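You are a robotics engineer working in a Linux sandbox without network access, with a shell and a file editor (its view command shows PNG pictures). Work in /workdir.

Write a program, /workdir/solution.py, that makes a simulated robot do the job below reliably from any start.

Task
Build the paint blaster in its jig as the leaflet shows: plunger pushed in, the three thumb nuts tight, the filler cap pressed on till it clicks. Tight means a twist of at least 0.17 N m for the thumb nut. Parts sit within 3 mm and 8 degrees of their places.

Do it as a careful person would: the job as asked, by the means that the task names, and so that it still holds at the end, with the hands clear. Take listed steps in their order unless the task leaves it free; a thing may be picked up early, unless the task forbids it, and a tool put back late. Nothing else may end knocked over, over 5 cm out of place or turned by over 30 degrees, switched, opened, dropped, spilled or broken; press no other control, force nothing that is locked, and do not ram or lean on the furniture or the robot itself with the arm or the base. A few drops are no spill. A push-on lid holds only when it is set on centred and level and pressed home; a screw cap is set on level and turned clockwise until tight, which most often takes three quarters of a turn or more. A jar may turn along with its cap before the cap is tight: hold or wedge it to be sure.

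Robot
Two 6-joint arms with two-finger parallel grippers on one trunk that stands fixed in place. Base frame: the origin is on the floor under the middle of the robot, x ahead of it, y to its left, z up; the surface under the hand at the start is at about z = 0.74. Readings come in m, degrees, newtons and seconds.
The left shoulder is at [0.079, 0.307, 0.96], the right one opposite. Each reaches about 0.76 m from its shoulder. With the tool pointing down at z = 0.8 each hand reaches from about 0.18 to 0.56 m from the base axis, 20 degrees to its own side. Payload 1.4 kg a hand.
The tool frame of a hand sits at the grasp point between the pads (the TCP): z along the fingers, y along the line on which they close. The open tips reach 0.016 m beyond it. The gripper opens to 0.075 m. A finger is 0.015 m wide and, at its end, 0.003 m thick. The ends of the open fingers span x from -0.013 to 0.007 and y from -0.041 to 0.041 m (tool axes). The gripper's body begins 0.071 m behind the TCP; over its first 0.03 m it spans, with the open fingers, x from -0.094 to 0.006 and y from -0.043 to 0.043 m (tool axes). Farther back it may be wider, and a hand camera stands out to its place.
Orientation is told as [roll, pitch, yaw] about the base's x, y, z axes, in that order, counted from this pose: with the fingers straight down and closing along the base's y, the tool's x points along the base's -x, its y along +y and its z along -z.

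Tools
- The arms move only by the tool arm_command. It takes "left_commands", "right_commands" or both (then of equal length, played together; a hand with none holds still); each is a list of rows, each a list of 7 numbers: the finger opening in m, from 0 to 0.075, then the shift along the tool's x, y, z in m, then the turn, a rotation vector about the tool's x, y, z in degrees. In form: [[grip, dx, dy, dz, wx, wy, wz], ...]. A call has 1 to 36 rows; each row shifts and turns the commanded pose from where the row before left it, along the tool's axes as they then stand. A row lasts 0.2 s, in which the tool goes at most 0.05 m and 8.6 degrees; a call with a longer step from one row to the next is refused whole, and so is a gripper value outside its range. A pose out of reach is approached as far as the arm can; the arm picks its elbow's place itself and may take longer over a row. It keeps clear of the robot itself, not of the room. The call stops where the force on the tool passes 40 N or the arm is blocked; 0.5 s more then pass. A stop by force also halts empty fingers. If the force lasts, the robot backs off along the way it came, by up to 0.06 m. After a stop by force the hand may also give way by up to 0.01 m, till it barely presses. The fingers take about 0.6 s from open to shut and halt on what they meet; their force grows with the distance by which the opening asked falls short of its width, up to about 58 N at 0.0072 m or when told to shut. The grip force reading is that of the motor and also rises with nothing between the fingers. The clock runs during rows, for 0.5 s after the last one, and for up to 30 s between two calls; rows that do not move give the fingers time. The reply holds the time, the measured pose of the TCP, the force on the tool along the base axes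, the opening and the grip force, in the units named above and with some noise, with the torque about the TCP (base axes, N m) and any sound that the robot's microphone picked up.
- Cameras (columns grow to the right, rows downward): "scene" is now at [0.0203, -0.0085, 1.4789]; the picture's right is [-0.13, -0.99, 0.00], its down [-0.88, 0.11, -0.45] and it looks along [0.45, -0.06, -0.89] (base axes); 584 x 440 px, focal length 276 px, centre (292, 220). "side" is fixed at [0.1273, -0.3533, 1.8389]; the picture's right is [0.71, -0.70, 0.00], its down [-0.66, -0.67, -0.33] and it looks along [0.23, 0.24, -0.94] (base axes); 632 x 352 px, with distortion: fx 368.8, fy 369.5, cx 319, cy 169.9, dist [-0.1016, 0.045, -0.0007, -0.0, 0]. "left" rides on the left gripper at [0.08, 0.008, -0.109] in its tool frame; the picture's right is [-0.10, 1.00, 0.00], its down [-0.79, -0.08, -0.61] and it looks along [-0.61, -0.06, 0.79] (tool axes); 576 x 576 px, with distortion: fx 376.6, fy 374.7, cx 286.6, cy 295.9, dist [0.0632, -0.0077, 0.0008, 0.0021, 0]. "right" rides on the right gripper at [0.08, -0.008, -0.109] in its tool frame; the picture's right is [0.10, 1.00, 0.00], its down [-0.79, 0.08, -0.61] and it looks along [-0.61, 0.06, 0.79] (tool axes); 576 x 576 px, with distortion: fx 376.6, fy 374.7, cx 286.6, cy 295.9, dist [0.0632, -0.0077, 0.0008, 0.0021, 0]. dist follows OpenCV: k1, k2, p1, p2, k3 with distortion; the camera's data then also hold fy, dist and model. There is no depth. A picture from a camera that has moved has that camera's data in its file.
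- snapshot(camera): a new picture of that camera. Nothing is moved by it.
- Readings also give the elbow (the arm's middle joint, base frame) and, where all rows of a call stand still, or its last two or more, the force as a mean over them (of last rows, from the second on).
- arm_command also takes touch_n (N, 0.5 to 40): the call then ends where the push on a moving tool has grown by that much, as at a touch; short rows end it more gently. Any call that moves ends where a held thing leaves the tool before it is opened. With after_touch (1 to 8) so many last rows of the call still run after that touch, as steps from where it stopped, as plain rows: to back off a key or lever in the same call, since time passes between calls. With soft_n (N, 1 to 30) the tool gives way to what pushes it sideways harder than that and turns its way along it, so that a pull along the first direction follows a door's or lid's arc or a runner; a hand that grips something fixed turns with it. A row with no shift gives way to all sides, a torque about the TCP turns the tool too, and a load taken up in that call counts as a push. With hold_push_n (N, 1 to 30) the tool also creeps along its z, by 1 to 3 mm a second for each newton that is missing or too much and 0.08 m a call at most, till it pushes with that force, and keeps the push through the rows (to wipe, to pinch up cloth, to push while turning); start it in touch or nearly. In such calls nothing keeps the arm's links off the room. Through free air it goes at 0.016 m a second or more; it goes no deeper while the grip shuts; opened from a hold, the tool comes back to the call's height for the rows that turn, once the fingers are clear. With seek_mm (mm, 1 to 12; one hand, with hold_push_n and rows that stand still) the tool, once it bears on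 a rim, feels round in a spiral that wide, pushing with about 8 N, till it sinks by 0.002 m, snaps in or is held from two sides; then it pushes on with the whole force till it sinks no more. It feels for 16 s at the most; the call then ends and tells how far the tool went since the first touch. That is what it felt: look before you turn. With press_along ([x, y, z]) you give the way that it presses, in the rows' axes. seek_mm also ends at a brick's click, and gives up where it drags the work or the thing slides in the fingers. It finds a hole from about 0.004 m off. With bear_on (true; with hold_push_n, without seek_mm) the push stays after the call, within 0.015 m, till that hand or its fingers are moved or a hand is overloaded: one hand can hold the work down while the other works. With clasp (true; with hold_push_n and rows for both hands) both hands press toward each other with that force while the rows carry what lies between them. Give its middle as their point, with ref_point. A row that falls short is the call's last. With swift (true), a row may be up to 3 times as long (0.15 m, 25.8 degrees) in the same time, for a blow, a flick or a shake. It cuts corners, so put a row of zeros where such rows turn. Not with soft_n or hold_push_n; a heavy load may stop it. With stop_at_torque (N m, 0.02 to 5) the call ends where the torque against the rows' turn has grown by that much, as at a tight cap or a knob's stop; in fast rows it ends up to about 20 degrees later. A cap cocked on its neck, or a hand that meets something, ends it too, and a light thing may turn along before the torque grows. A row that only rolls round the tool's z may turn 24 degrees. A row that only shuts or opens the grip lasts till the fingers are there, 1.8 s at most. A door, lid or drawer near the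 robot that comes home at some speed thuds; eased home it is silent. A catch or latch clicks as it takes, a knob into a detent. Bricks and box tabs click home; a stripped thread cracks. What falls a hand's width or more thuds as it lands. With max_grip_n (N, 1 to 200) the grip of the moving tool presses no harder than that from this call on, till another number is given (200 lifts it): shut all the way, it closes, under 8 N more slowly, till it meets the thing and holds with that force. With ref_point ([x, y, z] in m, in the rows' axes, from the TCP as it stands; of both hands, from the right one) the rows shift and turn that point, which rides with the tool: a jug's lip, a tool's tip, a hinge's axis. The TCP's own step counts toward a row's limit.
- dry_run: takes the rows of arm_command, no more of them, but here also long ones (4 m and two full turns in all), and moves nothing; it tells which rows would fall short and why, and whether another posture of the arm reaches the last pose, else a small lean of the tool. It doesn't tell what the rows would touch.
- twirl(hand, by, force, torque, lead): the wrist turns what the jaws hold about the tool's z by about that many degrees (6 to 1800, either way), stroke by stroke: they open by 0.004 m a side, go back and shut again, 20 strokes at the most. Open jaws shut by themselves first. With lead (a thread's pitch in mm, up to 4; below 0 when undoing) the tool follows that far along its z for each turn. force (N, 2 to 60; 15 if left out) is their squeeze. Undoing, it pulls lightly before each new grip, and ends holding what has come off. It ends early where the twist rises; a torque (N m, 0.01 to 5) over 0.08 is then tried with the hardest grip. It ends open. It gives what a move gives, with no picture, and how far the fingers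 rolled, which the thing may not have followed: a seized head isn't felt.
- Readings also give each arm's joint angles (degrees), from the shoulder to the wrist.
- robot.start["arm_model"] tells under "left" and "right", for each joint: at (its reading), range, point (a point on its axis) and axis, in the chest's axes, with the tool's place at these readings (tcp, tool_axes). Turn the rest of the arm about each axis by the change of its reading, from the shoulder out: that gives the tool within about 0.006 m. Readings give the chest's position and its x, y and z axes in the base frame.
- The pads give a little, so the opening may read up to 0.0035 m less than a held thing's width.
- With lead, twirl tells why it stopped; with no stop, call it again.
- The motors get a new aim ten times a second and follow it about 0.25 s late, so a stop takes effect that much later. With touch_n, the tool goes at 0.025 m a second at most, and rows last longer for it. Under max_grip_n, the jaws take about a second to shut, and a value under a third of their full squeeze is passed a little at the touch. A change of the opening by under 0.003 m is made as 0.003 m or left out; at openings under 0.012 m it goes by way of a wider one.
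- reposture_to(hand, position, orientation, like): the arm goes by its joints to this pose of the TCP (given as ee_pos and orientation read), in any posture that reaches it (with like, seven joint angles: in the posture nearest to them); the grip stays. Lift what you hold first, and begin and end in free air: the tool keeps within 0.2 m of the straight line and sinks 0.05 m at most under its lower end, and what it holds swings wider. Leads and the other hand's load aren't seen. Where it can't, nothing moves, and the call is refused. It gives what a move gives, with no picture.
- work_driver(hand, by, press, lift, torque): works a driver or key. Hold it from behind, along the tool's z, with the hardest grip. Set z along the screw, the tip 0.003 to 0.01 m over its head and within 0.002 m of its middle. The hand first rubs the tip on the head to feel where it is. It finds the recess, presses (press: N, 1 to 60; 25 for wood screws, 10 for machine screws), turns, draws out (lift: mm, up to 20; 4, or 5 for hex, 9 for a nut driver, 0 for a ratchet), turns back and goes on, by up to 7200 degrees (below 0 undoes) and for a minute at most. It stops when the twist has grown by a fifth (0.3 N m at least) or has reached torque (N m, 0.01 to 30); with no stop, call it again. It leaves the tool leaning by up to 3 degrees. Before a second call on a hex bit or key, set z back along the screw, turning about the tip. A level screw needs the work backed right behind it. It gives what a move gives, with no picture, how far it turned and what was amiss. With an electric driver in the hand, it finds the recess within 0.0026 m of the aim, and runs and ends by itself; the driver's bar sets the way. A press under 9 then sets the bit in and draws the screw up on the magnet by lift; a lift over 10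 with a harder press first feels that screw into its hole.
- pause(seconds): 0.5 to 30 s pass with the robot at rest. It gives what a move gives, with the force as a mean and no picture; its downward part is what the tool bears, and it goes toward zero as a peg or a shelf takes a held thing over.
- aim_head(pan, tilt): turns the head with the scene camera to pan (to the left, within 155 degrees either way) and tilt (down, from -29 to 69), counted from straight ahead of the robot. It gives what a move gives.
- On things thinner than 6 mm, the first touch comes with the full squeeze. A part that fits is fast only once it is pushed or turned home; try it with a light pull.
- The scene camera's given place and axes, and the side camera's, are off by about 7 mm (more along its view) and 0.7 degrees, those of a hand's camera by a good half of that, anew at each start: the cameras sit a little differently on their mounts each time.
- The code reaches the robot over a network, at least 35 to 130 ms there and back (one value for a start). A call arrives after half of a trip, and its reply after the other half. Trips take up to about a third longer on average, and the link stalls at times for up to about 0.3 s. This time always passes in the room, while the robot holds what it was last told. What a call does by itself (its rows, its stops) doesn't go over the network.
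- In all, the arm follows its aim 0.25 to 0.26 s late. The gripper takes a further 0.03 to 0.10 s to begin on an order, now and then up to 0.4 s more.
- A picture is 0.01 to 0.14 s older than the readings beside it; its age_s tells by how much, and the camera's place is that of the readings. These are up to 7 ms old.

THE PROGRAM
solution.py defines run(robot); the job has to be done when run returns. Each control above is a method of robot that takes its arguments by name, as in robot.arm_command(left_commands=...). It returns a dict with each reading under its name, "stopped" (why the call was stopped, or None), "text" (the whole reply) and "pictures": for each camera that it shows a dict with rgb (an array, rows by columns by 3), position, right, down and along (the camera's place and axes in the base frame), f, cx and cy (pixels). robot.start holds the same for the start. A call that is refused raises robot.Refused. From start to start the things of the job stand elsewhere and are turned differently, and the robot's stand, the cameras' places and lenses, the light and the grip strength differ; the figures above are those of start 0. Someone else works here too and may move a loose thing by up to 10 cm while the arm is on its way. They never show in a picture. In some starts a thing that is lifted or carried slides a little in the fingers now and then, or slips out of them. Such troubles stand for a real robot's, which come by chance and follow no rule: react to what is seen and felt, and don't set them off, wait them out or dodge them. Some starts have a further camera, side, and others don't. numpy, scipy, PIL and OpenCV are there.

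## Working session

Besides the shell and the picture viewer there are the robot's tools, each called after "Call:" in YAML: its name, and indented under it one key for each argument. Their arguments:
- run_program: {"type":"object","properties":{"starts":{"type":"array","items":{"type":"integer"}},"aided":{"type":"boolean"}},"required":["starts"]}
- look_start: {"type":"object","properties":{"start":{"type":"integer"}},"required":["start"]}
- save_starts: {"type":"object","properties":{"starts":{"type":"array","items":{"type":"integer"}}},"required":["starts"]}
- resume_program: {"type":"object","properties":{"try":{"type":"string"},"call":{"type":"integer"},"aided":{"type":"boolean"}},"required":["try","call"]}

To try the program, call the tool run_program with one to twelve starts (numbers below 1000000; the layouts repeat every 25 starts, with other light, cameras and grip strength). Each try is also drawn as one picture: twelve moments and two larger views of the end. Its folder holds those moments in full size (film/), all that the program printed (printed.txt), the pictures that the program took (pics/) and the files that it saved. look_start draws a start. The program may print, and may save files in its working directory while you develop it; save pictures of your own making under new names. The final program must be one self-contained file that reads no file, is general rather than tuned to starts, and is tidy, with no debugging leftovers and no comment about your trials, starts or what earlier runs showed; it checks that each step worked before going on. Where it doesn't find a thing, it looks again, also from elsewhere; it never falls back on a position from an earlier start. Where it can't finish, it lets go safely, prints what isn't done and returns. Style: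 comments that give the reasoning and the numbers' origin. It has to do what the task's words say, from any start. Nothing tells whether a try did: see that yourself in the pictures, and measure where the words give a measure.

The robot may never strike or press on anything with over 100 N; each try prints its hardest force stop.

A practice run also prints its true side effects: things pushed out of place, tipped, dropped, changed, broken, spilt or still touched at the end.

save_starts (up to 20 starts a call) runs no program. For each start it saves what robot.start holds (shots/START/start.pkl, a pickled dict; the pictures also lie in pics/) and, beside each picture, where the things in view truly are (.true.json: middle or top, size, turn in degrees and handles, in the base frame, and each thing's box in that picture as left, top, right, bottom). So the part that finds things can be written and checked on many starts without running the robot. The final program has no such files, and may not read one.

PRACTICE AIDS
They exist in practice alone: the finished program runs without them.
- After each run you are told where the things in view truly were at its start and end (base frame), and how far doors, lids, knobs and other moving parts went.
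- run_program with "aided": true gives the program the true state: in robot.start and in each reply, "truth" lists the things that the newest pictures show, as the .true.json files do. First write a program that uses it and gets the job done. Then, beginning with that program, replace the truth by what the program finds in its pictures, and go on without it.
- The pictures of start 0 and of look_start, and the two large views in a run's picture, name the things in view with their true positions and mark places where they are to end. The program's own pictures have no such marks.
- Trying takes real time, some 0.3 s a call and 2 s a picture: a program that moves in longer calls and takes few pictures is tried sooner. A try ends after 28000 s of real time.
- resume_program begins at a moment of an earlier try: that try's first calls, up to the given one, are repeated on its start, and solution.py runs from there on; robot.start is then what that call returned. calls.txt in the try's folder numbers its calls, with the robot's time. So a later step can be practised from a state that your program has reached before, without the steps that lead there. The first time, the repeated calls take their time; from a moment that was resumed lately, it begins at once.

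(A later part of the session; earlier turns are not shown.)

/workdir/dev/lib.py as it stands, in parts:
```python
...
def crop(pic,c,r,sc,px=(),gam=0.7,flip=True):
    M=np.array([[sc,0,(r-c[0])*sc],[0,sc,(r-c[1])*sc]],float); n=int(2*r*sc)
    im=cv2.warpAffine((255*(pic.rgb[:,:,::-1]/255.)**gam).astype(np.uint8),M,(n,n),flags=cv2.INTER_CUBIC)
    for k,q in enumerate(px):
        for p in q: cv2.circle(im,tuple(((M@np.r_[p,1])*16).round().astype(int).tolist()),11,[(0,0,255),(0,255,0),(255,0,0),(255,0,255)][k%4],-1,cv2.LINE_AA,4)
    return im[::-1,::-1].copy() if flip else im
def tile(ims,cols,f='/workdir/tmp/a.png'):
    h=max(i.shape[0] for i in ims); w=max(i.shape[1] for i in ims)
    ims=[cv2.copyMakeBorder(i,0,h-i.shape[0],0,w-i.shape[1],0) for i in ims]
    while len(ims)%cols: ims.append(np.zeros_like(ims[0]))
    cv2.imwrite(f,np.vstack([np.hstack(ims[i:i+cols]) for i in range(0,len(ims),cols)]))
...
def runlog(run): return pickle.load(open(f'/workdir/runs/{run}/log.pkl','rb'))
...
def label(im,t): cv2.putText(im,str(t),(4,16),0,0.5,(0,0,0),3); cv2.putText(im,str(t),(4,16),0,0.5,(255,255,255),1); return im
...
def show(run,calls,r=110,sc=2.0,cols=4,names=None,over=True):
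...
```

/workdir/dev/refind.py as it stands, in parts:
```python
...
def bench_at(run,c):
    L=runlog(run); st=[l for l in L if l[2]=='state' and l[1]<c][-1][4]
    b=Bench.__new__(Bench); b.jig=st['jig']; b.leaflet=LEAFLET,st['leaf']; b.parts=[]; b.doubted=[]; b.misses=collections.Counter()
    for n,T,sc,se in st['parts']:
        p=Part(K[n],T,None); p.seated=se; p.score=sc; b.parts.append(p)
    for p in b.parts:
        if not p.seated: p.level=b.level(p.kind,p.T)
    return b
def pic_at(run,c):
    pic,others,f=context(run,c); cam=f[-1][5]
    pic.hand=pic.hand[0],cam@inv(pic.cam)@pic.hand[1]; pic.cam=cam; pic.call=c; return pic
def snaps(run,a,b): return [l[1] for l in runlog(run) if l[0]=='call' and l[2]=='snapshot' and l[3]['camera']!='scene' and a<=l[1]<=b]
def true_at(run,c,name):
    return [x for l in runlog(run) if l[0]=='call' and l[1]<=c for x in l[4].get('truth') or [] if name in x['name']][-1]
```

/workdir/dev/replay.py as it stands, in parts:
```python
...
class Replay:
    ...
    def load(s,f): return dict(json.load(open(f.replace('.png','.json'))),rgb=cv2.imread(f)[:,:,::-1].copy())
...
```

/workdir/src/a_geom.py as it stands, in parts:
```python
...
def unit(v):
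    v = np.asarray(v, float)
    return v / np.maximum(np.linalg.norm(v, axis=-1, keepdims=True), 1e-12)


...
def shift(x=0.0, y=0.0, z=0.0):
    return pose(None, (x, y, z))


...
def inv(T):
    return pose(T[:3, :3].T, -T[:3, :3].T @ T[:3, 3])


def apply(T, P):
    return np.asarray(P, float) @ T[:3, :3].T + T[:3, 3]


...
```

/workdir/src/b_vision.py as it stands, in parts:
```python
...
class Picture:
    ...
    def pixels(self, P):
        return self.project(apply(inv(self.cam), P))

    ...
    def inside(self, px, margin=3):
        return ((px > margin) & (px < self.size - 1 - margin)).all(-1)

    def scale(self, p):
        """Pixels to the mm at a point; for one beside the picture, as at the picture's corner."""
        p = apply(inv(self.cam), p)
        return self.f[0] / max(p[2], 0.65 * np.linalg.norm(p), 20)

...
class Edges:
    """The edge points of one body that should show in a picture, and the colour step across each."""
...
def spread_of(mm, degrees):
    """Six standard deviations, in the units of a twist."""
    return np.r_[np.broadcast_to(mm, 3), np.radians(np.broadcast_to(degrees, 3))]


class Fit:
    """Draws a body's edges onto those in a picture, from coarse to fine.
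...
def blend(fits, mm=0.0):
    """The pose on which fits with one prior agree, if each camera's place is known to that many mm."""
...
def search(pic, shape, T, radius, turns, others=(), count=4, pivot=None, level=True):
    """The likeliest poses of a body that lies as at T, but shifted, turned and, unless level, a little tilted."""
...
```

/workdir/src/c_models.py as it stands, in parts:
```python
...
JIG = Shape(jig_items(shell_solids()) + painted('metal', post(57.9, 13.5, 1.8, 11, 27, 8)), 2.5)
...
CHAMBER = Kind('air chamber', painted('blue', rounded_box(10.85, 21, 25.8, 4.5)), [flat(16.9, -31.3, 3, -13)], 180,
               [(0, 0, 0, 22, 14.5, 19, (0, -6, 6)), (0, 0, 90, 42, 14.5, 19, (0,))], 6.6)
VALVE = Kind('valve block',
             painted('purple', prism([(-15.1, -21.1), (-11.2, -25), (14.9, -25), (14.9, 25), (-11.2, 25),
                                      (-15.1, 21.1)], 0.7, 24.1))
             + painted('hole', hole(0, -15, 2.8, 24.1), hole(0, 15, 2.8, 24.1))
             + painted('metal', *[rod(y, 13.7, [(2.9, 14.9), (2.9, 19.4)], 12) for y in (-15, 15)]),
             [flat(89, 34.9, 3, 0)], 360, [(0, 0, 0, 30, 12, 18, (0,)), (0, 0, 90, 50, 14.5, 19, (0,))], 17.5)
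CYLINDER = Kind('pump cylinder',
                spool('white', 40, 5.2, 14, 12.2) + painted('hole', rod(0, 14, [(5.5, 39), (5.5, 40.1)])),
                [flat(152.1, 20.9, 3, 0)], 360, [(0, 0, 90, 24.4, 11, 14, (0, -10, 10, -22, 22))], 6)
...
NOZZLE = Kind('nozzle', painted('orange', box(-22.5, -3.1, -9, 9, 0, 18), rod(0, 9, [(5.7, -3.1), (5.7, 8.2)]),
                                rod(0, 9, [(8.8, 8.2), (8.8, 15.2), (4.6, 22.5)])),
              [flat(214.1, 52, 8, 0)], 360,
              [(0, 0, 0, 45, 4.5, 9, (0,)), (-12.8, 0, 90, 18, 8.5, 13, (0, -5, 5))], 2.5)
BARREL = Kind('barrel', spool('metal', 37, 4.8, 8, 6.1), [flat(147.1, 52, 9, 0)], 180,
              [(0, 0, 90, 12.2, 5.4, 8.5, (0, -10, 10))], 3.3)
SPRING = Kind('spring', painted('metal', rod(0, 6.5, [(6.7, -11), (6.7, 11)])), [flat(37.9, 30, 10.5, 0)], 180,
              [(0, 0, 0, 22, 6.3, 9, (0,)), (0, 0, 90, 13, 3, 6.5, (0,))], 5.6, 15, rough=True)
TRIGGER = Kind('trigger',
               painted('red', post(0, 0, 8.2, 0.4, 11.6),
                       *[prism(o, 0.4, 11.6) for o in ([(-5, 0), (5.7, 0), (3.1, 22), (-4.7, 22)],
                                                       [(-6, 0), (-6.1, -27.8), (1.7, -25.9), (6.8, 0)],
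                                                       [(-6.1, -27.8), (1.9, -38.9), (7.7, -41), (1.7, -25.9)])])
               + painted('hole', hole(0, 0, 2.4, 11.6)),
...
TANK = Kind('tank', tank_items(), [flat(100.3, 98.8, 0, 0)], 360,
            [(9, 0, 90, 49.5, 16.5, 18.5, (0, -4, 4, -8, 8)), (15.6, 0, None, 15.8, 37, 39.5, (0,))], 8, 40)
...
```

```bash
cd /workdir/dev; W=200 ./P 030_start193 0 2000 "PLAN|AGAIN|RESULT|REDO"; cat > tra.py <<'E'
"""tra.py run from to regex: true poses in the blaster's frame at all calls"""
import sys,glob,pickle,re,numpy as np
run=sorted(glob.glob(f'/workdir/runs/{sys.argv[1]}*'))[0]; a,b=int(sys.argv[2]),int(sys.argv[3]); S=None
L=pickle.load(open(run+'/log.pkl','rb')); S=[np.array(x['centre'])*1000 for l in L if l[0]=='call' for x in l[4].get('truth') or [] if 'shell' in x['name']][0]; prev=None
for l in L:
    if l[0]!='call' or not l[4].get('truth'): continue
    if a<=l[1]<=b:
        o=[f"{x['name'].split()[-1]} ({S[1]+103.5-x['centre'][1]*1000:.1f} {x['centre'][0]*1000-S[0]-5:.1f} {x['centre'][2]*1000-748:.1f} y{x['yaw']+90:.0f} t{x['tilt']:.0f})" for x in l[4]['truth'] if re.search(sys.argv[4],x['name'])]
        if o and o!=prev: print(l[1],l[2][:4],' '.join(o)); prev=o
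E
python tra.py 030_start193 150 330 "barrel|shell"
```

```text
48 PLAN air chamber right 20 22 True
71 RESULT air chamber 0.36 0.84 [ 0.22  0.25  0.01 -0.04  0.12 -2.88] True
71 PLAN valve block right 20 30 True
95 RESULT valve block 0.49 0.96 [-0.18 -0.17 -0.04 -0.14 -0.57 -0.19] True
95 PLAN pump cylinder right 10 24.40 False
111 PLAN pump cylinder right 10 24.40 True
132 RESULT pump cylinder 0.38 0.99 [ 1.56 -0.93  0.12 -1.06 -2.41  0.3 ] True
132 PLAN plunger left 46 22 False
149 PLAN plunger right 10 22 True
176 REDO plunger right 10
194 PLAN nozzle right 10 45 True
215 RESULT nozzle 0.60 0.86 [-0.18  0.14 -0.18  0.49  2.1   2.38] True
215 PLAN barrel right 35 12.20 True
242 RESULT barrel 0.54 0.98 [-2.31  0.6   0.02 -0.13  2.09 -0.67] True
242 PLAN spring left 35 22 True
265 RESULT spring 0.69 0.83 [ 0.33  1.14 -0.01 -0.   -0.21 -0.81] True
265 PLAN trigger right 20 16.40 True
290 RESULT trigger 0.70 0.88 [ 0.3   0.14 -0.    0.93 -0.04  1.9 ] True
303 PLAN tank right 46 15.80 True
324 RESULT tank 0.42 0.92 [-0.64 -0.04 -0.99  0.37 -0.47 -0.32] True
324 PLAN cover left 28 15 True
329 AGAIN cover the cover is not where it was
336 PLAN cover left 28 15 True
360 RESULT cover 0.54 0.74 [ 0.12 -0.69  0.09  2.7  -0.09  0.2 ] True
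365 PLAN thumb nut left 28 23.40 True
414 PLAN thumb nut right 10 23.40 True
461 PLAN thumb nut right 10 23.40 True
508 PLAN filler cap right 28 23 True
150 arm_ barrel (499.5 192.0 0.0 y65 t0)
151 arm_ barrel (499.5 192.0 0.0 y65 t0) shell (103.5 -6.0 23.0 y0 t0)
166 arm_ barrel (499.5 192.0 0.0 y65 t0) shell (103.5 -5.0 23.0 y0 t0)
167 arm_ barrel (499.5 192.0 0.0 y65 t0) shell (103.5 -6.0 23.0 y0 t0)
169 arm_ barrel (499.5 192.0 0.0 y65 t0) shell (103.5 -5.0 23.0 y0 t0)
223 arm_ barrel (499.5 192.0 1.0 y65 t0) shell (103.5 -5.0 23.0 y0 t0)
224 arm_ barrel (499.5 189.0 27.0 y65 t1) shell (103.5 -5.0 23.0 y0 t0)
226 arm_ barrel (153.5 53.0 46.0 y180 t1) shell (103.5 -5.0 23.0 y0 t0)
228 arm_ barrel (147.5 51.0 23.0 y181 t1) shell (103.5 -5.0 23.0 y0 t0)
230 arm_ barrel (148.5 53.0 21.0 y181 t1) shell (103.5 -5.0 23.0 y0 t0)
232 arm_ barrel (151.5 51.0 21.0 y180 t1) shell (103.5 -5.0 23.0 y0 t0)
233 arm_ barrel (149.5 54.0 21.0 y181 t1) shell (103.5 -5.0 23.0 y0 t0)
234 arm_ barrel (152.5 52.0 20.0 y180 t1) shell (103.5 -5.0 23.0 y0 t0)
235 arm_ barrel (150.5 55.0 21.0 y180 t1) shell (103.5 -5.0 23.0 y0 t0)
236 arm_ barrel (151.5 52.0 20.0 y181 t2) shell (103.5 -5.0 23.0 y0 t0)
237 arm_ barrel (151.5 53.0 20.0 y180 t2) shell (103.5 -5.0 23.0 y0 t0)
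238 arm_ barrel (152.5 52.0 19.0 y180 t3) shell (103.5 -5.0 23.0 y0 t0)
239 arm_ barrel (152.5 52.0 20.0 y180 t3) shell (103.5 -5.0 23.0 y0 t0)
240 arm_ barrel (152.5 52.0 19.0 y180 t3) shell (103.5 -5.0 23.0 y0 t0)
243 arm_ barrel (152.5 52.0 19.0 y180 t3)
244 arm_ barrel (152.5 52.0 19.0 y180 t3) shell (103.5 -5.0 23.0 y0 t0)
266 arm_ barrel (152.5 52.0 19.0 y180 t3)
278 arm_ barrel (152.5 52.0 19.0 y180 t3) shell (103.5 -5.0 23.0 y0 t0)
291 arm_ barrel (152.5 52.0 19.0 y180 t3)
292 arm_ barrel (152.5 52.0 19.0 y180 t3) shell (103.5 -5.0 23.0 y0 t0)
299 arm_ barrel (152.5 52.0 19.0 y180 t3)
300 arm_ barrel (152.5 52.0 19.0 y180 t3) shell (103.5 -5.0 23.0 y0 t0)
325 arm_ barrel (152.5 52.0 19.0 y180 t3)
326 arm_ barrel (152.5 52.0 19.0 y180 t3) shell (103.5 -5.0 23.0 y0 t0)
```

```bash
cd /workdir/dev; W=200 ./P 030_start193 215 243; python tra.py 030_start193 330 600 "barrel|cover" | head -40; cat seat.py | head -30;  ./R <<'E'
from lib import *
show('030_start193',[224,229,231,242],sc=1,cols=2) if False else None
import inspect; print(inspect.getsource(show))
E
```

```text
215 RESULT nozzle 0.60 0.86 [-0.18  0.14 -0.18  0.49  2.1   2.38] True
215 PLAN barrel right 35 12.20 True
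217 take barrel 22 0.60 [-4.1 2.1 0.2 0.3 0 -0]
219 take barrel 0 0.65 [1 -1 0 0.1 -0.1 -0]
220 touched 0.14
221 at [1.2 -1.3 1.5 -0.2 0.4 -0.2]
222 at [-0.9 -0.4 0.1 0 0.1 0.3]
223 width 10.90 12.20
225 held 0.60 [-0.9 -0.3 0.1 0 0 -0.5] 0.61 [-2.1 -0.4 -0.4 0 0.1 -0.5] 10.90 False
227 held 0.63 [0.1 0.2 0.1 0.1 0 1.1] 0.63 [0.1 0.2 0 0.1 -0.3 1.1] 10.90 True
229 held 0.70 [0.2 0.2 0.2 0 0 0.7] 0.56 [1.4 0.3 0 0 0.8 0.6] 10.90 True
229 off [1 1.9 -1 -0.1 0.4 0.2]
230 down [0.8 -1.3 3.3 -0.2 -0.2 0.2] [0.3 0.1 0. ]
231 down [1.5 -1.4 3.7 -0.1 -0.3 0.1] [ 2.8  0.7 -0.9]
232 ring [3.5, 5] [-1 1.4 2.4 0.2 0.2 -0.1] [-3.6 -1.3 -0.1]
233 down [2.4 -0.4 2.8 -0.2 -0.2 0.2] [-4.5 -1.4  0.2]
234 ring [5] [0.2 1.9 2.1 0.3 0.2 -0.1] [-2.5 -0.9  2.6]
235 down [0.6 -2.6 3.7 -0.5 -0.5 -0.1] [ 2.5 -0.9  0.8]
236 ring [] [0.1 1.2 2.4 0.1 0.2 0.2] [4.4 1.4 0.9]
237 down [0.6 0.5 2.6 0.2 -0.2 0] [1.6 0.5 2. ]
238 push [-0.7 1.8 1.7 0.2 0.3 0.1] [2.3 0.4 0.5]
242 RESULT barrel 0.54 0.98 [-2.31  0.6   0.02 -0.13  2.09 -0.67] True
242 PLAN spring left 35 22 True
330 arm_ barrel (152.5 52.0 19.0 y180 t3) cover (-226.5 16.0 6.0 y178 t0)
343 arm_ barrel (152.5 52.0 19.0 y180 t3) cover (-226.5 15.0 6.0 y178 t0)
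344 arm_ barrel (152.5 52.0 19.0 y180 t3) cover (-226.5 13.0 32.0 y178 t1)
346 arm_ barrel (152.5 52.0 19.0 y180 t3) cover (97.5 -7.0 64.0 y1 t1)
348 arm_ barrel (152.5 52.0 19.0 y180 t3) cover (102.5 -6.0 44.0 y0 t1)
350 arm_ barrel (152.5 52.0 19.0 y180 t3) cover (102.5 -5.0 41.0 y0 t0)
351 arm_ barrel (152.5 52.0 19.0 y180 t3) cover (102.5 -4.0 41.0 y0 t0)
352 arm_ barrel (151.5 51.0 19.0 y180 t3) cover (101.5 -6.0 34.0 y0 t1)
353 arm_ barrel (151.5 52.0 19.0 y180 t3) cover (101.5 -5.0 33.0 y0 t0)
354 arm_ barrel (151.5 52.0 19.0 y180 t3) cover (102.5 -5.0 33.0 y0 t0)
355 arm_ barrel (151.5 52.0 19.0 y180 t3) cover (101.5 -5.0 31.0 y0 t0)
356 arm_ barrel (151.5 52.0 19.0 y180 t3) cover (102.5 -4.0 31.0 y0 t0)
358 arm_ barrel (151.5 52.0 19.0 y180 t3) cover (102.5 -5.0 31.0 y0 t0)
382 arm_ barrel (151.5 52.0 19.0 y180 t3) cover (102.5 -5.0 31.0 y-1 t0)
384 arm_ barrel (152.5 52.0 19.0 y180 t3) cover (103.5 -4.0 31.0 y0 t0)
385 arm_ barrel (151.5 52.0 19.0 y180 t3) cover (103.5 -5.0 31.0 y0 t0)
386 arm_ barrel (152.5 52.0 19.0 y180 t3) cover (103.5 -4.0 31.0 y0 t0)
389 arm_ barrel (152.5 52.0 19.0 y180 t3) cover (104.5 -5.0 31.0 y0 t0)
392 arm_ barrel (151.5 52.0 19.0 y180 t3) cover (102.5 -5.0 31.0 y-1 t0)
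393 arm_ barrel (151.5 52.0 19.0 y180 t3) cover (103.5 -5.0 31.0 y-1 t0)
394 arm_ barrel (152.5 52.0 19.0 y180 t3) cover (103.5 -4.0 31.0 y0 t0)
399 arm_ barrel (151.5 52.0 19.0 y180 t3) cover (103.5 -5.0 31.0 y0 t0)
401 arm_ barrel (150.5 51.0 19.0 y179 t3) cover (102.5 -4.0 31.0 y0 t0)
430 arm_ barrel (151.5 51.0 19.0 y179 t3) cover (103.5 -4.0 31.0 y0 t0)
431 arm_ barrel (151.5 51.0 19.0 y179 t3) cover (103.5 -5.0 31.0 y0 t0)
432 arm_ barrel (151.5 52.0 19.0 y179 t3) cover (103.5 -4.0 31.0 y0 t0)
433 arm_ barrel (151.5 52.0 19.0 y179 t3) cover (104.5 -4.0 31.0 y0 t0)
435 arm_ barrel (151.5 51.0 19.0 y179 t3) cover (103.5 -4.0 31.0 y0 t0)
438 arm_ barrel (151.5 51.0 19.0 y179 t3) cover (104.5 -5.0 31.0 y0 t0)
439 arm_ barrel (151.5 51.0 19.0 y179 t3) cover (103.5 -4.0 31.0 y0 t0)
442 arm_ barrel (151.5 51.0 19.0 y179 t3) cover (104.5 -5.0 31.0 y0 t0)
443 arm_ barrel (151.5 51.0 19.0 y179 t3) cover (104.5 -4.0 31.0 y0 t0)
445 arm_ barrel (151.5 51.0 19.0 y179 t3) cover (103.5 -5.0 31.0 y0 t0)
446 arm_ barrel (151.5 51.0 19.0 y179 t3) cover (104.5 -5.0 31.0 y0 t0)
447 arm_ barrel (151.5 51.0 19.0 y179 t3) cover (103.5 -5.0 31.0 y0 t0)
448 arm_ barrel (151.5 51.0 19.0 y179 t3) cover (104.5 -4.0 31.0 y0 t0)
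449 arm_ barrel (151.5 51.0 19.0 y178 t3) cover (103.5 -5.0 31.0 y0 t0)
450 arm_ barrel (150.5 51.0 19.0 y178 t3) cover (103.5 -5.0 31.0 y0 t0)
451 arm_ barrel (151.5 51.0 19.0 y178 t3) cover (103.5 -5.0 31.0 y0 t0)
475 arm_ barrel (151.5 51.0 19.0 y179 t3) cover (104.5 -5.0 31.0 y0 t0)
import pickle,numpy as np,glob,sys,re,collections
np.set_printoptions(precision=1,suppress=True,linewidth=200)
NOM={'air chamber':('chamber',764),'valve block':('valve',763),'pump cylinder':('cylinder',765),'nozzle':('nozzle',765),'barrel':('barrel',765),'spring':('spring',765),'trigger':('blaster trigger',765),'tank':('tank',769),'cover':('cover',779)}
R=collections.defaultdict(list)
for run in sorted(glob.glob('/workdir/runs/'+(sys.argv[1] if sys.argv[1:] else '02[5-9]')+'*')):
    try: L=pickle.load(open(run+'/log.pkl','rb'))
    except Exception: continue
    cur=None; last=None; rings=0
    for i,l in enumerate(L):
        if l[0]=='note' and l[2]=='say':
            s=l[3]
            if s.startswith('PLAN'): cur=next((k for k in NOM if s[5:].startswith(k)),None); last=None; rings=0
            v=lambda: np.array(re.findall(r'\[([^\]]*)\]',s)[-2].split(),float)
            if cur and s.startswith(('down','ring')): last=v()[2]; rings+=s.startswith('ring')
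            if cur and s.startswith('push'):
                t=None; n=0
                for m in L[i:]:
                    if m[0]=='call' and m[2]=='snapshot' and m[4].get('truth'):
                        c=[x for x in m[4]['truth'] if NOM[cur][0] in x['name']]
                        if c: t=(round(c[0]['centre'][2]*1000-NOM[cur][1]),c[0]['tilt']); break
                R[cur].append((last,v()[2],rings,t,run[-3:],l[1])); rings=0
for k,r in R.items():
    ok=[x for x in r if x[3] and abs(x[3][0])<=1]; a=np.array([x[:2] for x in ok],float)
    print(k,len(r),'before',np.nanpercentile(a[:,0],[0,50,90,100]),'after',np.percentile(a[:,1],[0,50,90,100]),'rings',np.bincount([x[2] for x in ok]),[x for x in r if x not in ok])
def show(run,calls,r=110,sc=2.0,cols=4,names=None,over=True):
    run=RUN(run); K={k.name:k.shape for k in ORDER+[REST]}; K['jig']=JIG; ims=[]
    for c in calls:
        pic=runpic(run,c); F={}
        for l in runlog(run):
            if l[2]=='fit' and l[3]==c and (names is None or l[4] in names): F[l[4]]=l
        px=[]; mid=pic.size/2
        for n,l in F.items():
            pic.cam=l[5]; px.append(outline(pic,K[n],l[7])[::2])
            if n!='jig': mid=pic.pixels(apply(l[7],K[n].middle))
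        if r>=288: mid=pic.size/2
        ims.append(label(crop(pic,mid,r,sc,px if over else ()),f"{c} "+' '.join(f'{n[:5]} {l[8]:.2f}' for n,l in F.items())))
    tile(ims,min(cols,len(ims)))
```

```bash
cd /workdir/dev; ./R <<'E'
from lib import *
show('030_start193',[229,242],r=130,sc=3,cols=2,names=['barrel'])
E
python seat.py '0[23][0-9]' 2>&1 | cut -c1-600
```

```text
air chamber 50 before [-3.6  0.7  2.   2.5] after [-5.2 -0.2  1.2  1.5] rings [32 12  4  1  1] []
valve block 49 before [-1.3  0.8  2.1  2.4] after [-4.1 -0.3  0.6  2.5] rings [41  7  1] []
pump cylinder 50 before [-1.8  1.1  2.1  2.5] after [-2.2 -0.2  0.8  1.7] rings [36  8  1  2  0  1] [(np.float64(2.2), np.float64(2.3), 4, (3, 4), '137', 151), (np.float64(1.8), np.float64(1.0), 3, (4, 5), '148', 138)]
nozzle 42 before [-0.9  0.3  1.   1.2] after [-2.  -0.8 -0.   1.5] rings [30  9  3] []
barrel 42 before [-1.2  0.2  1.4  2.3] after [-2.2 -0.7  0.3  1.6] rings [21 13  0  3] [(np.float64(-0.8), np.float64(-1.3), 1, (40, 7), '108', 211), (np.float64(1.6), np.float64(1.3), 1, (2, 3), '118', 232), (np.float64(1.4), np.float64(-1.8), 0, (47, 1), '119', 297), (np.float64(0.2), np.float64(-0.2), 0, (2, 3), '143', 326), (np.float64(2.6), np.float64(1.7), 3, (2, 3), '193', 238)]
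spring 41 before [-2.5  1.1  2.2  3.4] after [-4.9 -1.1  1.9  2.9] rings [31  4  0  0  0  1] [(np.float64(2.4), np.float64(0.6), 2, (-8, 0), '107', 259), (np.float64(-2.2), np.float64(-11.0), 0, (-11, 0), '108', 248), (np.float64(2.1), np.float64(0.9), 0, (3, 34), '137', 348), (np.float64(-1.1), np.float64(-1.7), 5, (-8, 22), '143', 357), (np.float64(-0.6), np.float64(-2.5), 5, (-2, 22), '143', 616)]
trigger 38 before [-0.8  1.1  2.3  4.1] after [-3.5  0.   1.7  3.5] rings [28  5  2  0  0  3] []
tank 37 before [-2.3  0.4  2.   2.4] after [-3.4 -1.4 -0.3  0.2] rings [25  5  3  1  0  1] [(np.float64(2.3), np.float64(1.2), 1, (5, 15), '134', 345), (np.float64(-0.1), np.float64(-1.5), 0, (2, 5), '134', 370)]
cover 36 before [-0.1  1.4  1.9  2.5] after [-1.1  0.4  1.5  2.1] rings [18  3  6  5  3  1] []
```

View /workdir/tmp/a.png

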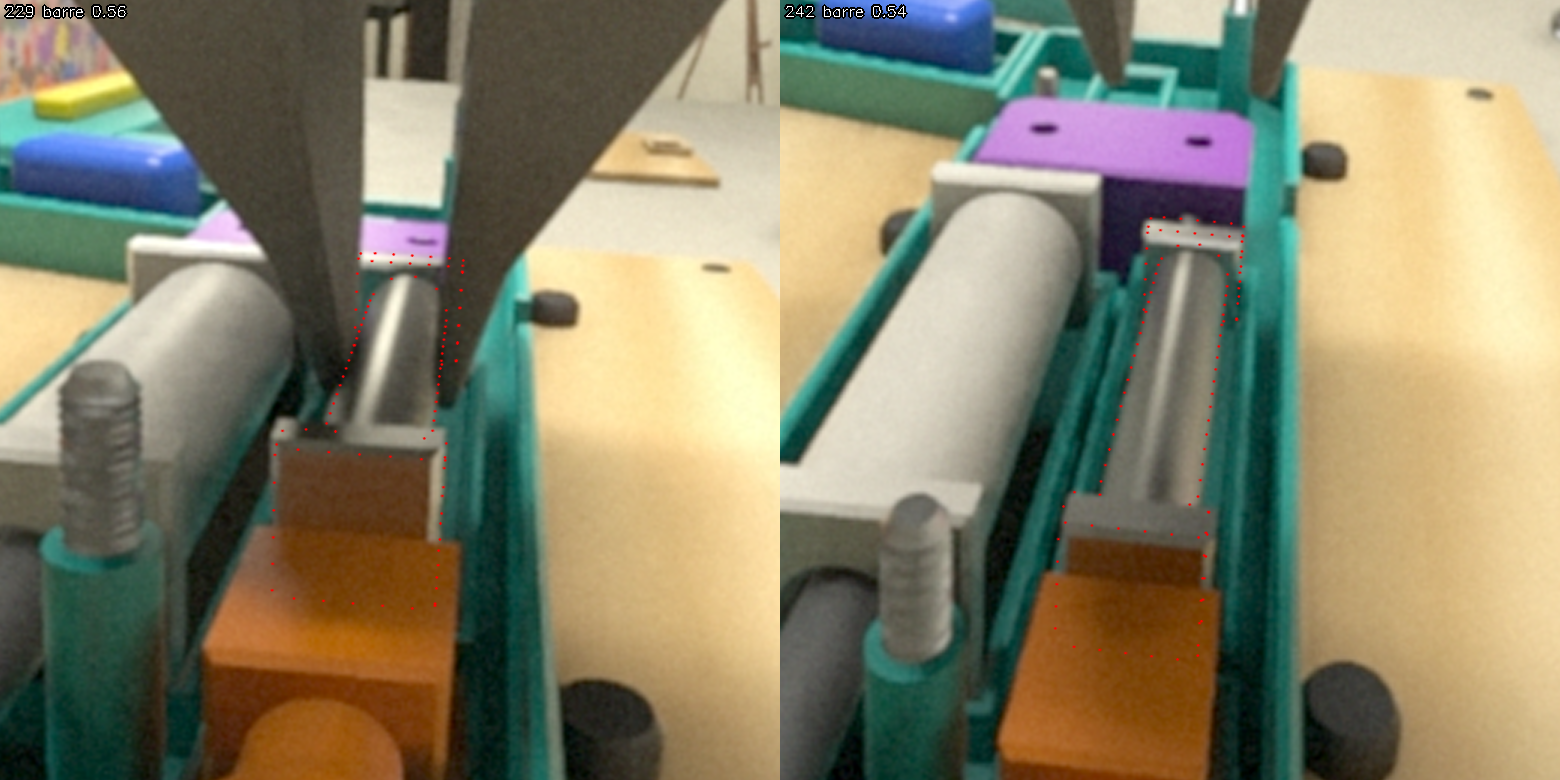

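```bash
cd /workdir/dev; sed -n '/^class Fit/,/^def search/p' ../src/b_vision.py; cat lib.py | head -70; cat refind.py | head -50
```

```text
class Fit:
    """Draws a body's edges onto those in a picture, from coarse to fine.

    The body is expected at `prior`, give or take `spread` along and about the axes of `frame`.
    T is the pose found, score the share of its edges that the picture bears out, and info the
    information that the picture gives on a twist in that frame.
    """

    def __init__(self, pic, shape, T, spread, reach, others=(), frame=None, prior=None, most=600):
        prior = T if prior is None else prior
        F = shift(*apply(prior, shape.middle)) if frame is None else frame
        self.prior, self.frame, self.prior_info = prior, F, np.diag(spread ** -2.0)
        # Blur lets a small body's size tell its distance only to 1.5%, and a rough one's hardly at all.
        self.vague = (apply(inv(F), pic.cam[:3, 3]) - apply(inv(F) @ prior, shape.middle)) * (0.3 if shape.rough else 0.015)
        self.T, self.score, self.info, self.clear, self.length = T, 0.0, np.zeros((6, 6)), 0.0, 0.0
        for reach in [r for r in (24, 16, 11, 7.5, 5, 3.3, 2.2, 1.5) if r <= reach] + [1.0]:
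            edges = Edges(pic, shape, self.T, others, most)
            if reach > 3 and edges.outline.sum() > 12:
                edges.only(edges.outline)
            if len(edges.index) < 6:
                self.score = 0.0
                return
            for _ in range(3):
                offset, sure, G = edges.match(self.T, reach)
                B = inv(F) @ self.T
                G = G @ B[:3, :3].T
                J = np.c_[G, np.cross(apply(B, shape.points[edges.index]), G)]
                # The points' errors aren't independent: one of unit weight is taken as good to a pixel.
                w = sure * edges.weight / max(1.0, reach / 2) ** 2
                self.info = J.T @ (J * w[:, None])
                away = untwist(B @ inv(prior) @ F)
                d = np.linalg.solve(self.info + self.prior_info, J.T @ (w * offset) - away / spread ** 2)
                self.T = F @ twist(d) @ B
            self.score = np.average(sure, weights=edges.weight)
            self.clear, self.length = edges.clear, 4 * edges.weight.sum()


def blend(fits, mm=0.0):
    """The pose on which fits with one prior agree, if each camera's place is known to that many mm."""
    F, prior, info, pull = fits[0].frame, fits[0].prior, fits[0].prior_info, 0
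    for fit in fits:
        doubt = np.pad(np.outer(fit.vague, fit.vague) + mm ** 2 * np.eye(3), (0, 3))
        share = np.linalg.inv(np.eye(6) + fit.info @ doubt)
        info = info + share @ fit.info
        pull = pull + share @ (fit.info + fit.prior_info) @ untwist(inv(F) @ fit.T @ inv(prior) @ F)
    return F @ twist(np.linalg.solve(info, pull)) @ inv(F) @ prior


def search(pic, shape, T, radius, turns, others=(), count=4, pivot=None, level=True):
import glob,json,pickle,sys,time
for _f in sorted(glob.glob('/workdir/src/[a-y]_*.py')): exec(compile(open(_f).read(),_f,'exec'))
said=[]
def say(*a): said.append(a)
def note(*a): pass
def small(T): return untwist(T)*[1,1,1,57.3,57.3,57.3]
np.set_printoptions(precision=2,suppress=True,linewidth=170)
Picture.call=0
def loadpic(f):
    p=json.load(open(f.replace('.png','.json'))); p['rgb']=cv2.imread(f)[:,:,::-1].copy(); return Picture(p)
def draw(pic,px,col=(0,0,255),sc=3,im=None,gam=0.7):
    if im is None: im=cv2.resize((255*(pic.rgb[:,:,::-1]/255.)**gam).astype(np.uint8),None,fx=sc,fy=sc,interpolation=cv2.INTER_CUBIC)
    for p in px: cv2.circle(im,tuple((((p+0.5)*sc-0.5)*16).round().astype(int).tolist()),12,col,-1,cv2.LINE_AA,4)
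    return im
def crop(pic,c,r,sc,px=(),gam=0.7,flip=True):
    M=np.array([[sc,0,(r-c[0])*sc],[0,sc,(r-c[1])*sc]],float); n=int(2*r*sc)
    im=cv2.warpAffine((255*(pic.rgb[:,:,::-1]/255.)**gam).astype(np.uint8),M,(n,n),flags=cv2.INTER_CUBIC)
    for k,q in enumerate(px):
        for p in q: cv2.circle(im,tuple(((M@np.r_[p,1])*16).round().astype(int).tolist()),11,[(0,0,255),(0,255,0),(255,0,0),(255,0,255)][k%4],-1,cv2.LINE_AA,4)
    return im[::-1,::-1].copy() if flip else im
def tile(ims,cols,f='/workdir/tmp/a.png'):
    h=max(i.shape[0] for i in ims); w=max(i.shape[1] for i in ims)
    ims=[cv2.copyMakeBorder(i,0,h-i.shape[0],0,w-i.shape[1],0) for i in ims]
    while len(ims)%cols: ims.append(np.zeros_like(ims[0]))
    cv2.imwrite(f,np.vstack([np.hstack(ims[i:i+cols]) for i in range(0,len(ims),cols)]))
def rp(prm): return ' '.join(f'{k}={v:.1f}' for k,v in prm.items())
def reading(r,h):
    return pose(Rotation.from_euler('xyz',r[h+'_orientation'],degrees=True).as_matrix()@np.diag([-1,1,-1]),np.array(r[h+'_ee_pos'])*1000)
def bundle2(fn,prm,free,views,Ts,sig,pri=2.0,step=2.0,rough=False):
    """views: dict(pic, g(group), arg, up, keep, mask); Ts: {group: [T, T0, weights]}"""
    m=len(free); G_=list(Ts); N=m+6*len(G_); H=np.zeros((N,N)); b=np.zeros(N); res=[]; cache={}
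    for j,g in enumerate(G_):
        ix=np.arange(m+6*j,m+6*j+6); T,T0,pw=Ts[g]; H[ix,ix]+=np.r_[[.02]*3,[20]*3]+pw; b[ix]-=pw*untwist(inv(T0)@T)
    for v in views:
        arg=v.get('arg',()); 
        if arg not in cache:
            sh=Shape(fn(prm,*arg),step,rough); dV=[]
            for k in free:
                q=dict(prm); q[k]+=0.05; dV.append((np.vstack([s.reshape(-1,3) for s,_ in fn(q,*arg)])-sh.verts)/0.05)
            cache[arg]=sh,np.array(dV).reshape(m,len(sh.verts),3)
        sh,dV=cache[arg]; j=G_.index(v['g']); ix=np.r_[:m,m+6*j:m+6*j+6]; T=Ts[v['g']][0]; pic=v['pic']
        e=Edges(pic,sh,T,v.get('others',()),most=2000)
        if v.get('keep'): e.only(v['keep'](sh.points[e.index]))
        if v.get('outline'): e.only(e.outline)
        if v.get('mask') is not None:
            px=pic.pixels(apply(T,sh.points[e.index])).round().astype(int); e.only(~v['mask'][px[:,1],px[:,0]])
        i=e.index; v['px']=pic.pixels(apply(T,sh.points[i]))
        if len(i)==0: res.append((0,0)); continue
        o,w,G=e.match(T,sig); q=w.mean(); w=w*e.weight; P=sh.points[i]
        f=sh.frac[i][None,:,None]; dP=dV[:,sh.ends[i,0]]*(1-f)+dV[:,sh.ends[i,1]]*f
        J=np.c_[(dP*G).sum(2).T,G,np.cross(P,G)]
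        H[np.ix_(ix,ix)]+=J.T@(J*w[:,None]); b[ix]+=J.T@(w*o); res.append((np.sqrt((w*o*o).sum()/max(w.sum(),1e-9)),q))
    H[np.arange(m),np.arange(m)]+=4/pri**2
    d=np.linalg.solve(H,b)
    for k,x in zip(free,d): prm[k]+=x
    for j,g in enumerate(G_): Ts[g][0]=Ts[g][0]@twist(d[m+6*j:m+6*j+6])
    return np.array(res)
MOUNT={h:pose(square_up(np.array([[s*.0965,.9953,0],[-.7870,s*.0763,-.6122],[-.6093,s*.059,.7907]]).T),(80,-8*s,-109.4)) for h,s in (('left',-1),('right',1))}
def outline(pic,sh,T,others=()): return pic.pixels(apply(T,sh.points[Edges(pic,sh,T,others,2000).index]))
@functools.cache
def runlog(run): return pickle.load(open(f'/workdir/runs/{run}/log.pkl','rb'))
def runpic(run,n,cam=None):
    calls=[l[1] for l in runlog(run) if l[0]=='call' and l[2]=='snapshot']
    fs=sorted(glob.glob(f'/workdir/runs/{run}/pics/*.png'),key=lambda f:int(f.split('/')[-1].split('_')[0]))
    p=loadpic(fs[len(fs)-len(calls)+calls.index(n)])
    if cam is not None: p.cam=cam
    return p
def label(im,t): cv2.putText(im,str(t),(4,16),0,0.5,(0,0,0),3); cv2.putText(im,str(t),(4,16),0,0.5,(255,255,255),1); return im
def whole(pic,px=(),sc=0.6,flip=True): return crop(pic,pic.size/2,pic.size[0]/2,sc,px,flip=flip)
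class _R: pass
from lib import *
import lib
lib.find_bore=lambda *a:None
K={k.name:k for k in ORDER+[REST]}
def bench_at(run,c):
    L=runlog(run); st=[l for l in L if l[2]=='state' and l[1]<c][-1][4]
    b=Bench.__new__(Bench); b.jig=st['jig']; b.leaflet=LEAFLET,st['leaf']; b.parts=[]; b.doubted=[]; b.misses=collections.Counter()
    for n,T,sc,se in st['parts']:
        p=Part(K[n],T,None); p.seated=se; p.score=sc; b.parts.append(p)
    for p in b.parts:
        if not p.seated: p.level=b.level(p.kind,p.T)
    return b
def pic_at(run,c):
    pic,others,f=context(run,c); cam=f[-1][5]
    pic.hand=pic.hand[0],cam@inv(pic.cam)@pic.hand[1]; pic.cam=cam; pic.call=c; return pic
def snaps(run,a,b): return [l[1] for l in runlog(run) if l[0]=='call' and l[2]=='snapshot' and l[3]['camera']!='scene' and a<=l[1]<=b]
def true_at(run,c,name):
    return [x for l in runlog(run) if l[0]=='call' and l[1]<=c for x in l[4].get('truth') or [] if name in x['name']][-1]
```

```bash
cd /workdir/dev; sed -n '/^def context/,$p' lib.py | head -30; cat > two.py <<'E'
from refind import *
PLACE={CYLINDER:('pump cylinder',152.1,20.5,17),VALVE:('valve block',91.4,34.9,15),BARREL:('barrel',147.3,51.5,17),NOZZLE:('nozzle',214.3,51.5,17),TRIGGER:('blaster trigger',58.7,4,17),SPRING:('spring',37.9,30,17),CHAMBER:('chamber',17,-31.2,16),TANK:('tank',100.4,93.3,21)}
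out=[]
for run in sorted(glob.glob('/workdir/runs/'+sys.argv[1]+'*')):
    run=run.split('/')[-1]
    try: L=runlog(run)
    except Exception: continue
    S=[np.array(x['centre'])*1000 for l in L if l[0]=='call' for x in l[4].get('truth') or [] if 'shell' in x['name']]
    if not S: continue
    S=S[0]
    says=[(l[1],l[3]) for l in L if l[0]=='note' and l[2]=='say']
    end=min([c for c,s in says if s.startswith('PLAN cover') and s.endswith('True')]+[9999])
    for kind,(name,*p) in PLACE.items():
        cs=[c for c,s in says if s.startswith('RESULT '+kind.name)]
        if not cs: continue
        c0=cs[-1]; st=[l for l in L if l[2]=='state' and l[1]>=c0]
        if not st: continue
        def fit_at(c):
            b=bench_at(run,max(c,st[0][1]+1)); part=[q for q in b.parts if q.kind is kind and q.seated][0]
            try: pic=pic_at(run,c)
            except Exception: return None
            mid=part.T@shift(*kind.shape.middle)
            if not pic.inside(pic.pixels(mid[:3,3])) or pic.scale(mid[:3,3])<1.3: return None
            f=Fit(pic,kind.shape,part.T,spread_of((3,3,2),(2,3,4)),11,[pic.hand]+[q.body for q in b.parts if q.seated and q is not part]+[(JIG,b.jig)],mid)
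            f.dir=unit(pic.cam[:3,3]-mid[:3,3]); f.c=c; f.mid=mid; f.P=part.T; f.jig=b.jig
            return f
        a=fit_at(c0)
        if a is None: continue
        cand=[]
        fixed={l[3] for l in L if l[2]=='fit' and l[4]=='jig' and l[8]>0.4 and l[10]>800}
        for c in snaps(run,c0+1,end):
            if c not in fixed: continue
            cam=[l for l in L if l[2]=='fit' and l[3]==c][-1][5]; d=cam[:3,3]-a.mid[:3,3]
            ang=np.degrees(np.arccos(unit(d)@a.dir))
            if ang>35 and np.linalg.norm(d)<260: cand.append((-min(ang,60),c))
        for ang,c in sorted(cand)[:5]:
            f=fit_at(c)
            if f and f.clear>0.7:
                x=true_at(run,c,name); t=np.array([S[1]+103.5-x['centre'][1]*1000,x['centre'][0]*1000-S[0]-5,x['centre'][2]*1000-748])-p
                o=lambda T: apply(inv(a.jig)@T,kind.shape.middle)-apply(inv(a.jig)@a.P,kind.shape.middle)
                out.append((kind.name,run[-3:],c0,c,-ang,a.score,f.score,t,o(blend([a])),o(blend([f])),o(blend([a,f],0.7)))); break
pickle.dump(out,open(f'/workdir/tmp/two{sys.argv[2]}.pkl','wb'))
E
(timeout 550 python two.py '02[78]' a &) ; timeout 550 python two.py '0[23][90]_start1[3-9]' b; sleep 20; ls -la ../tmp/two*
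```

```text
def context(run,c):
    """picture with the camera as predicted before the jig fix, and the bodies that hide the jig"""
    L=runlog(run); K={k.name:k for k in ORDER+[REST]}
    f=[l for l in L if l[2]=='fit' and l[3]==c]; pic=runpic(run,c,f[0][5]); st=[l for l in L if l[2]=='state' and l[1]<c]
    name=[l for l in L if l[0]=='call' and l[1]==c][0][3]['camera']
    w=[l for l in L if l[0]=='call' and l[1]<c and name+'_gripper_width' in l[4]][-1][4][name+'_gripper_width']*1000
    seat=MOUNT[name]; others=[]
    if st:
        a=st[-1][4]['arms'][name=='right']; seat=a['told_seat']@twist(a['errors'][SEAT])
        others=[(K[n].shape,T) for n,T,_,s in st[-1][4]['parts'] if s]
    pic.hand=hand_shape(round(w),'fingers roots body'),pic.cam@inv(seat); pic.seat=seat; pic.width=w
    p=[l for l in f if l[4]!='jig']
    if p: others.append((K[p[-1][4]].shape,pic.cam@inv(p[-1][5])@p[-1][7]))
    return pic,[pic.hand]+others,f
-rw-r--r-- 1 agent agent 13192 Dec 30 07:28 ../tmp/twoa.pkl
-rw-r--r-- 1 agent agent 15494 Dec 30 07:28 ../tmp/twob.pkl
```

```bash
cd /workdir/dev; ./R <<'E'
import pickle,numpy as np
np.set_printoptions(precision=1,suppress=True,linewidth=200)
R=pickle.load(open('/workdir/tmp/twoa.pkl','rb'))+pickle.load(open('/workdir/tmp/twob.pkl','rb'))
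for k in dict.fromkeys(r[0] for r in R):
    r=[x for x in R if x[0]==k]; B=np.array([x[10] for x in r]); T=np.array([x[7] for x in r])
    print(k,len(r),'blend mean',B.mean(0),'sd',B.std(0),'norm',np.sort(np.linalg.norm(B,axis=1))[-4:], 'true mean',T.mean(0))
    for x in r:
        if np.linalg.norm(x[10])>2 or np.linalg.norm(x[7])>2.5: print('    ',x[1:4],'ang %.0f sc %.2f %.2f'%x[4:7],'true',x[7],'a',x[8],'b',x[9],'both',x[10])
E
```

```text
barrel 29 blend mean [0.4 0.4 0.8] sd [1.3 0.8 1.3] norm [3.5 4.1 4.3 6. ] true mean [-0.   0.8  0.3]
     ('118', 236, 271) ang 60 sc 0.54 0.46 true [2.2 0.5 2. ] a [-1.1 -0.2  2.1] b [4.1 2.  0.7] both [ 2.3 -0.4  3.3]
     ('119', 311, 365) ang 60 sc 0.44 0.63 true [0.2 3.5 2. ] a [-0.1  4.9  1.4] b [1.5 3.4 0.6] both [0.1 3.9 1.9]
     ('121', 235, 262) ang 60 sc 0.59 0.34 true [-0.8  1.5  0. ] a [-3.2  0.2  0.6] b [ 0.3  3.6 -1. ] both [-1.6  0.6  2.1]
     ('129', 264, 290) ang 60 sc 0.64 0.36 true [-0.8  0.5  0. ] a [-0.7 -0.1 -1.3] b [2.  3.3 0.6] both [0.8 0.8 1.8]
     ('136', 211, 225) ang 60 sc 0.47 0.47 true [-0.8  1.5  0. ] a [-1.4  0.2 -1.7] b [-0.2  2.   3.9] both [0.5 1.3 2.7]
     ('134', 260, 274) ang 60 sc 0.48 0.35 true [-0.8  0.5  0. ] a [-2.3 -0.3  0.9] b [1.  3.3 0.7] both [-0.7  0.3  3.3]
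     ('141', 262, 275) ang 60 sc 0.62 0.51 true [0.2 0.5 0. ] a [-0.4 -0.1 -0.2] b [3.3 2.1 0.7] both [2.2 0.3 1.5]
     ('143', 330, 363) ang 60 sc 0.53 0.44 true [2.2 1.5 2. ] a [0.6 0.4 1.8] b [3.1 2.5 1.7] both [1.8 0.9 2.9]
     ('193', 242, 279) ang 60 sc 0.50 0.36 true [5.2 0.5 2. ] a [ 3.4 -0.5  0.7] b [6.3 3.1 1. ] both [5.5 0.3 2.4]
nozzle 17 blend mean [-0.   0.1  0. ] sd [0.3 0.2 0.3] norm [0.6 0.6 0.7 0.8] true mean [-0.7  1.1  0. ]
pump cylinder 13 blend mean [-0.3  0.3 -0. ] sd [0.5 0.5 0.5] norm [1.1 1.3 1.4 1.6] true mean [-0.4  1.   0. ]
valve block 23 blend mean [-0.2 -0.2  0.3] sd [0.5 0.5 1.5] norm [1.4 1.8 5.3 5.4] true mean [-0.  -0.1  0.7]
     ('119', 99, 126) ang 60 sc 0.55 0.16 true [0.1 0.1 1. ] a [ 0.  -0.5 -0. ] b [-4.8  0.7  5.2] both [-1.1 -1.8  5. ]
     ('169', 163, 241) ang 60 sc 0.57 0.16 true [0.1 1.1 1. ] a [-0.1 -0.  -0. ] b [-4.5  1.3  5.3] both [-1.  -1.3  5. ]
spring 13 blend mean [-0.3 -0.1 -0.2] sd [0.4 1.  1.6] norm [1.7 1.7 2.7 5. ] true mean [ 0.3 -0.1  0.2]
     ('136', 234, 249) ang 60 sc 0.60 0.08 true [ 0.6 -1.   0. ] a [-0.1 -1.3 -0.6] b [-0.4 -2.8  0.2] both [-0.1 -2.7  0.6]
     ('137', 352, 365) ang 60 sc 0.52 0.53 true [0.6 1.  3. ] a [0.3 1.6 0.7] b [2.5 0.8 6.1] both [ 0.3 -0.5  5. ]
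air chamber 2 blend mean [-1.  -0.1 -0.6] sd [0.3 0.4 0.9] norm [0.9 2. ] true mean [ 0.5 -0.3  0. ]
     ('185', 73, 297) ang 39 sc 0.60 0.42 true [0.5 0.2 0. ] a [ 0.2  0.5 -0.3] b [-1.4 -0.5 -1.1] both [-1.3  0.3 -1.5]
trigger 5 blend mean [0.1 0.2 0.1] sd [0.6 0.3 0.1] norm [0.5 0.6 0.8 1.2] true mean [-0.4  0.2  0. ]
```

```bash
cd /workdir/dev; python fin.py 027_start118 027_start119 029_start143 | tr ' ' '\n' | grep -A2 -E "barre|start" | tr '\n' ' '; cat > seeb.py <<'E'
from refind import *
def fit_seated(run,c,kind,spread=((3,3,2),(2,3,4)),reach=11):
    L=runlog(run); c0=[l[1] for l in L if l[0]=='note' and l[2]=='say' and l[3].startswith('RESULT '+kind.name)][-1]
    st=[l for l in L if l[2]=='state' and l[1]>=c0]
    b=bench_at(run,max(c,st[0][1]+1)); part=[q for q in b.parts if q.kind is kind and q.seated][0]
    pic=pic_at(run,c); mid=part.T@shift(*kind.shape.middle)
    others=[pic.hand]+[q.body for q in b.parts if q.seated and q is not part]+[(JIG,b.jig)]
    f=Fit(pic,kind.shape,part.T,spread_of(*spread),reach,others,mid)
    return pic,f,part,others,b
E
./R <<'E'
from seeb import *
ims=[]
for run,c in (('029_start141',275),('028_start134',274),('027_start129',290),('030_start193',279),('027_start118',271),('027_start136',225)):
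    pic,f,part,others,b=fit_seated(run,c,BARREL)
    px=[pic.pixels(apply(T,BARREL.shape.points[Edges(pic,BARREL.shape,T,others,2000).index]))[::2] for T in (f.T,part.T)]
    ims.append(label(crop(pic,pic.pixels(part.middle),85,3.2,px),f'{run[-3:]} {c} {f.score:.2f}'))
tile(ims,3)
E
```

```text
027_start118 cylin@566(-2,0,0 y0 -- barre@566(-2,0,0 y0 t0) -- 027_start119 cylin@727(-1,0,0 y0 -- barre@727(-1,0,0 y0 t0) -- 029_start143 cylin@897(-17,-16,6 y8 -- barre@897(-18,-18,8 y7 t3) 
```

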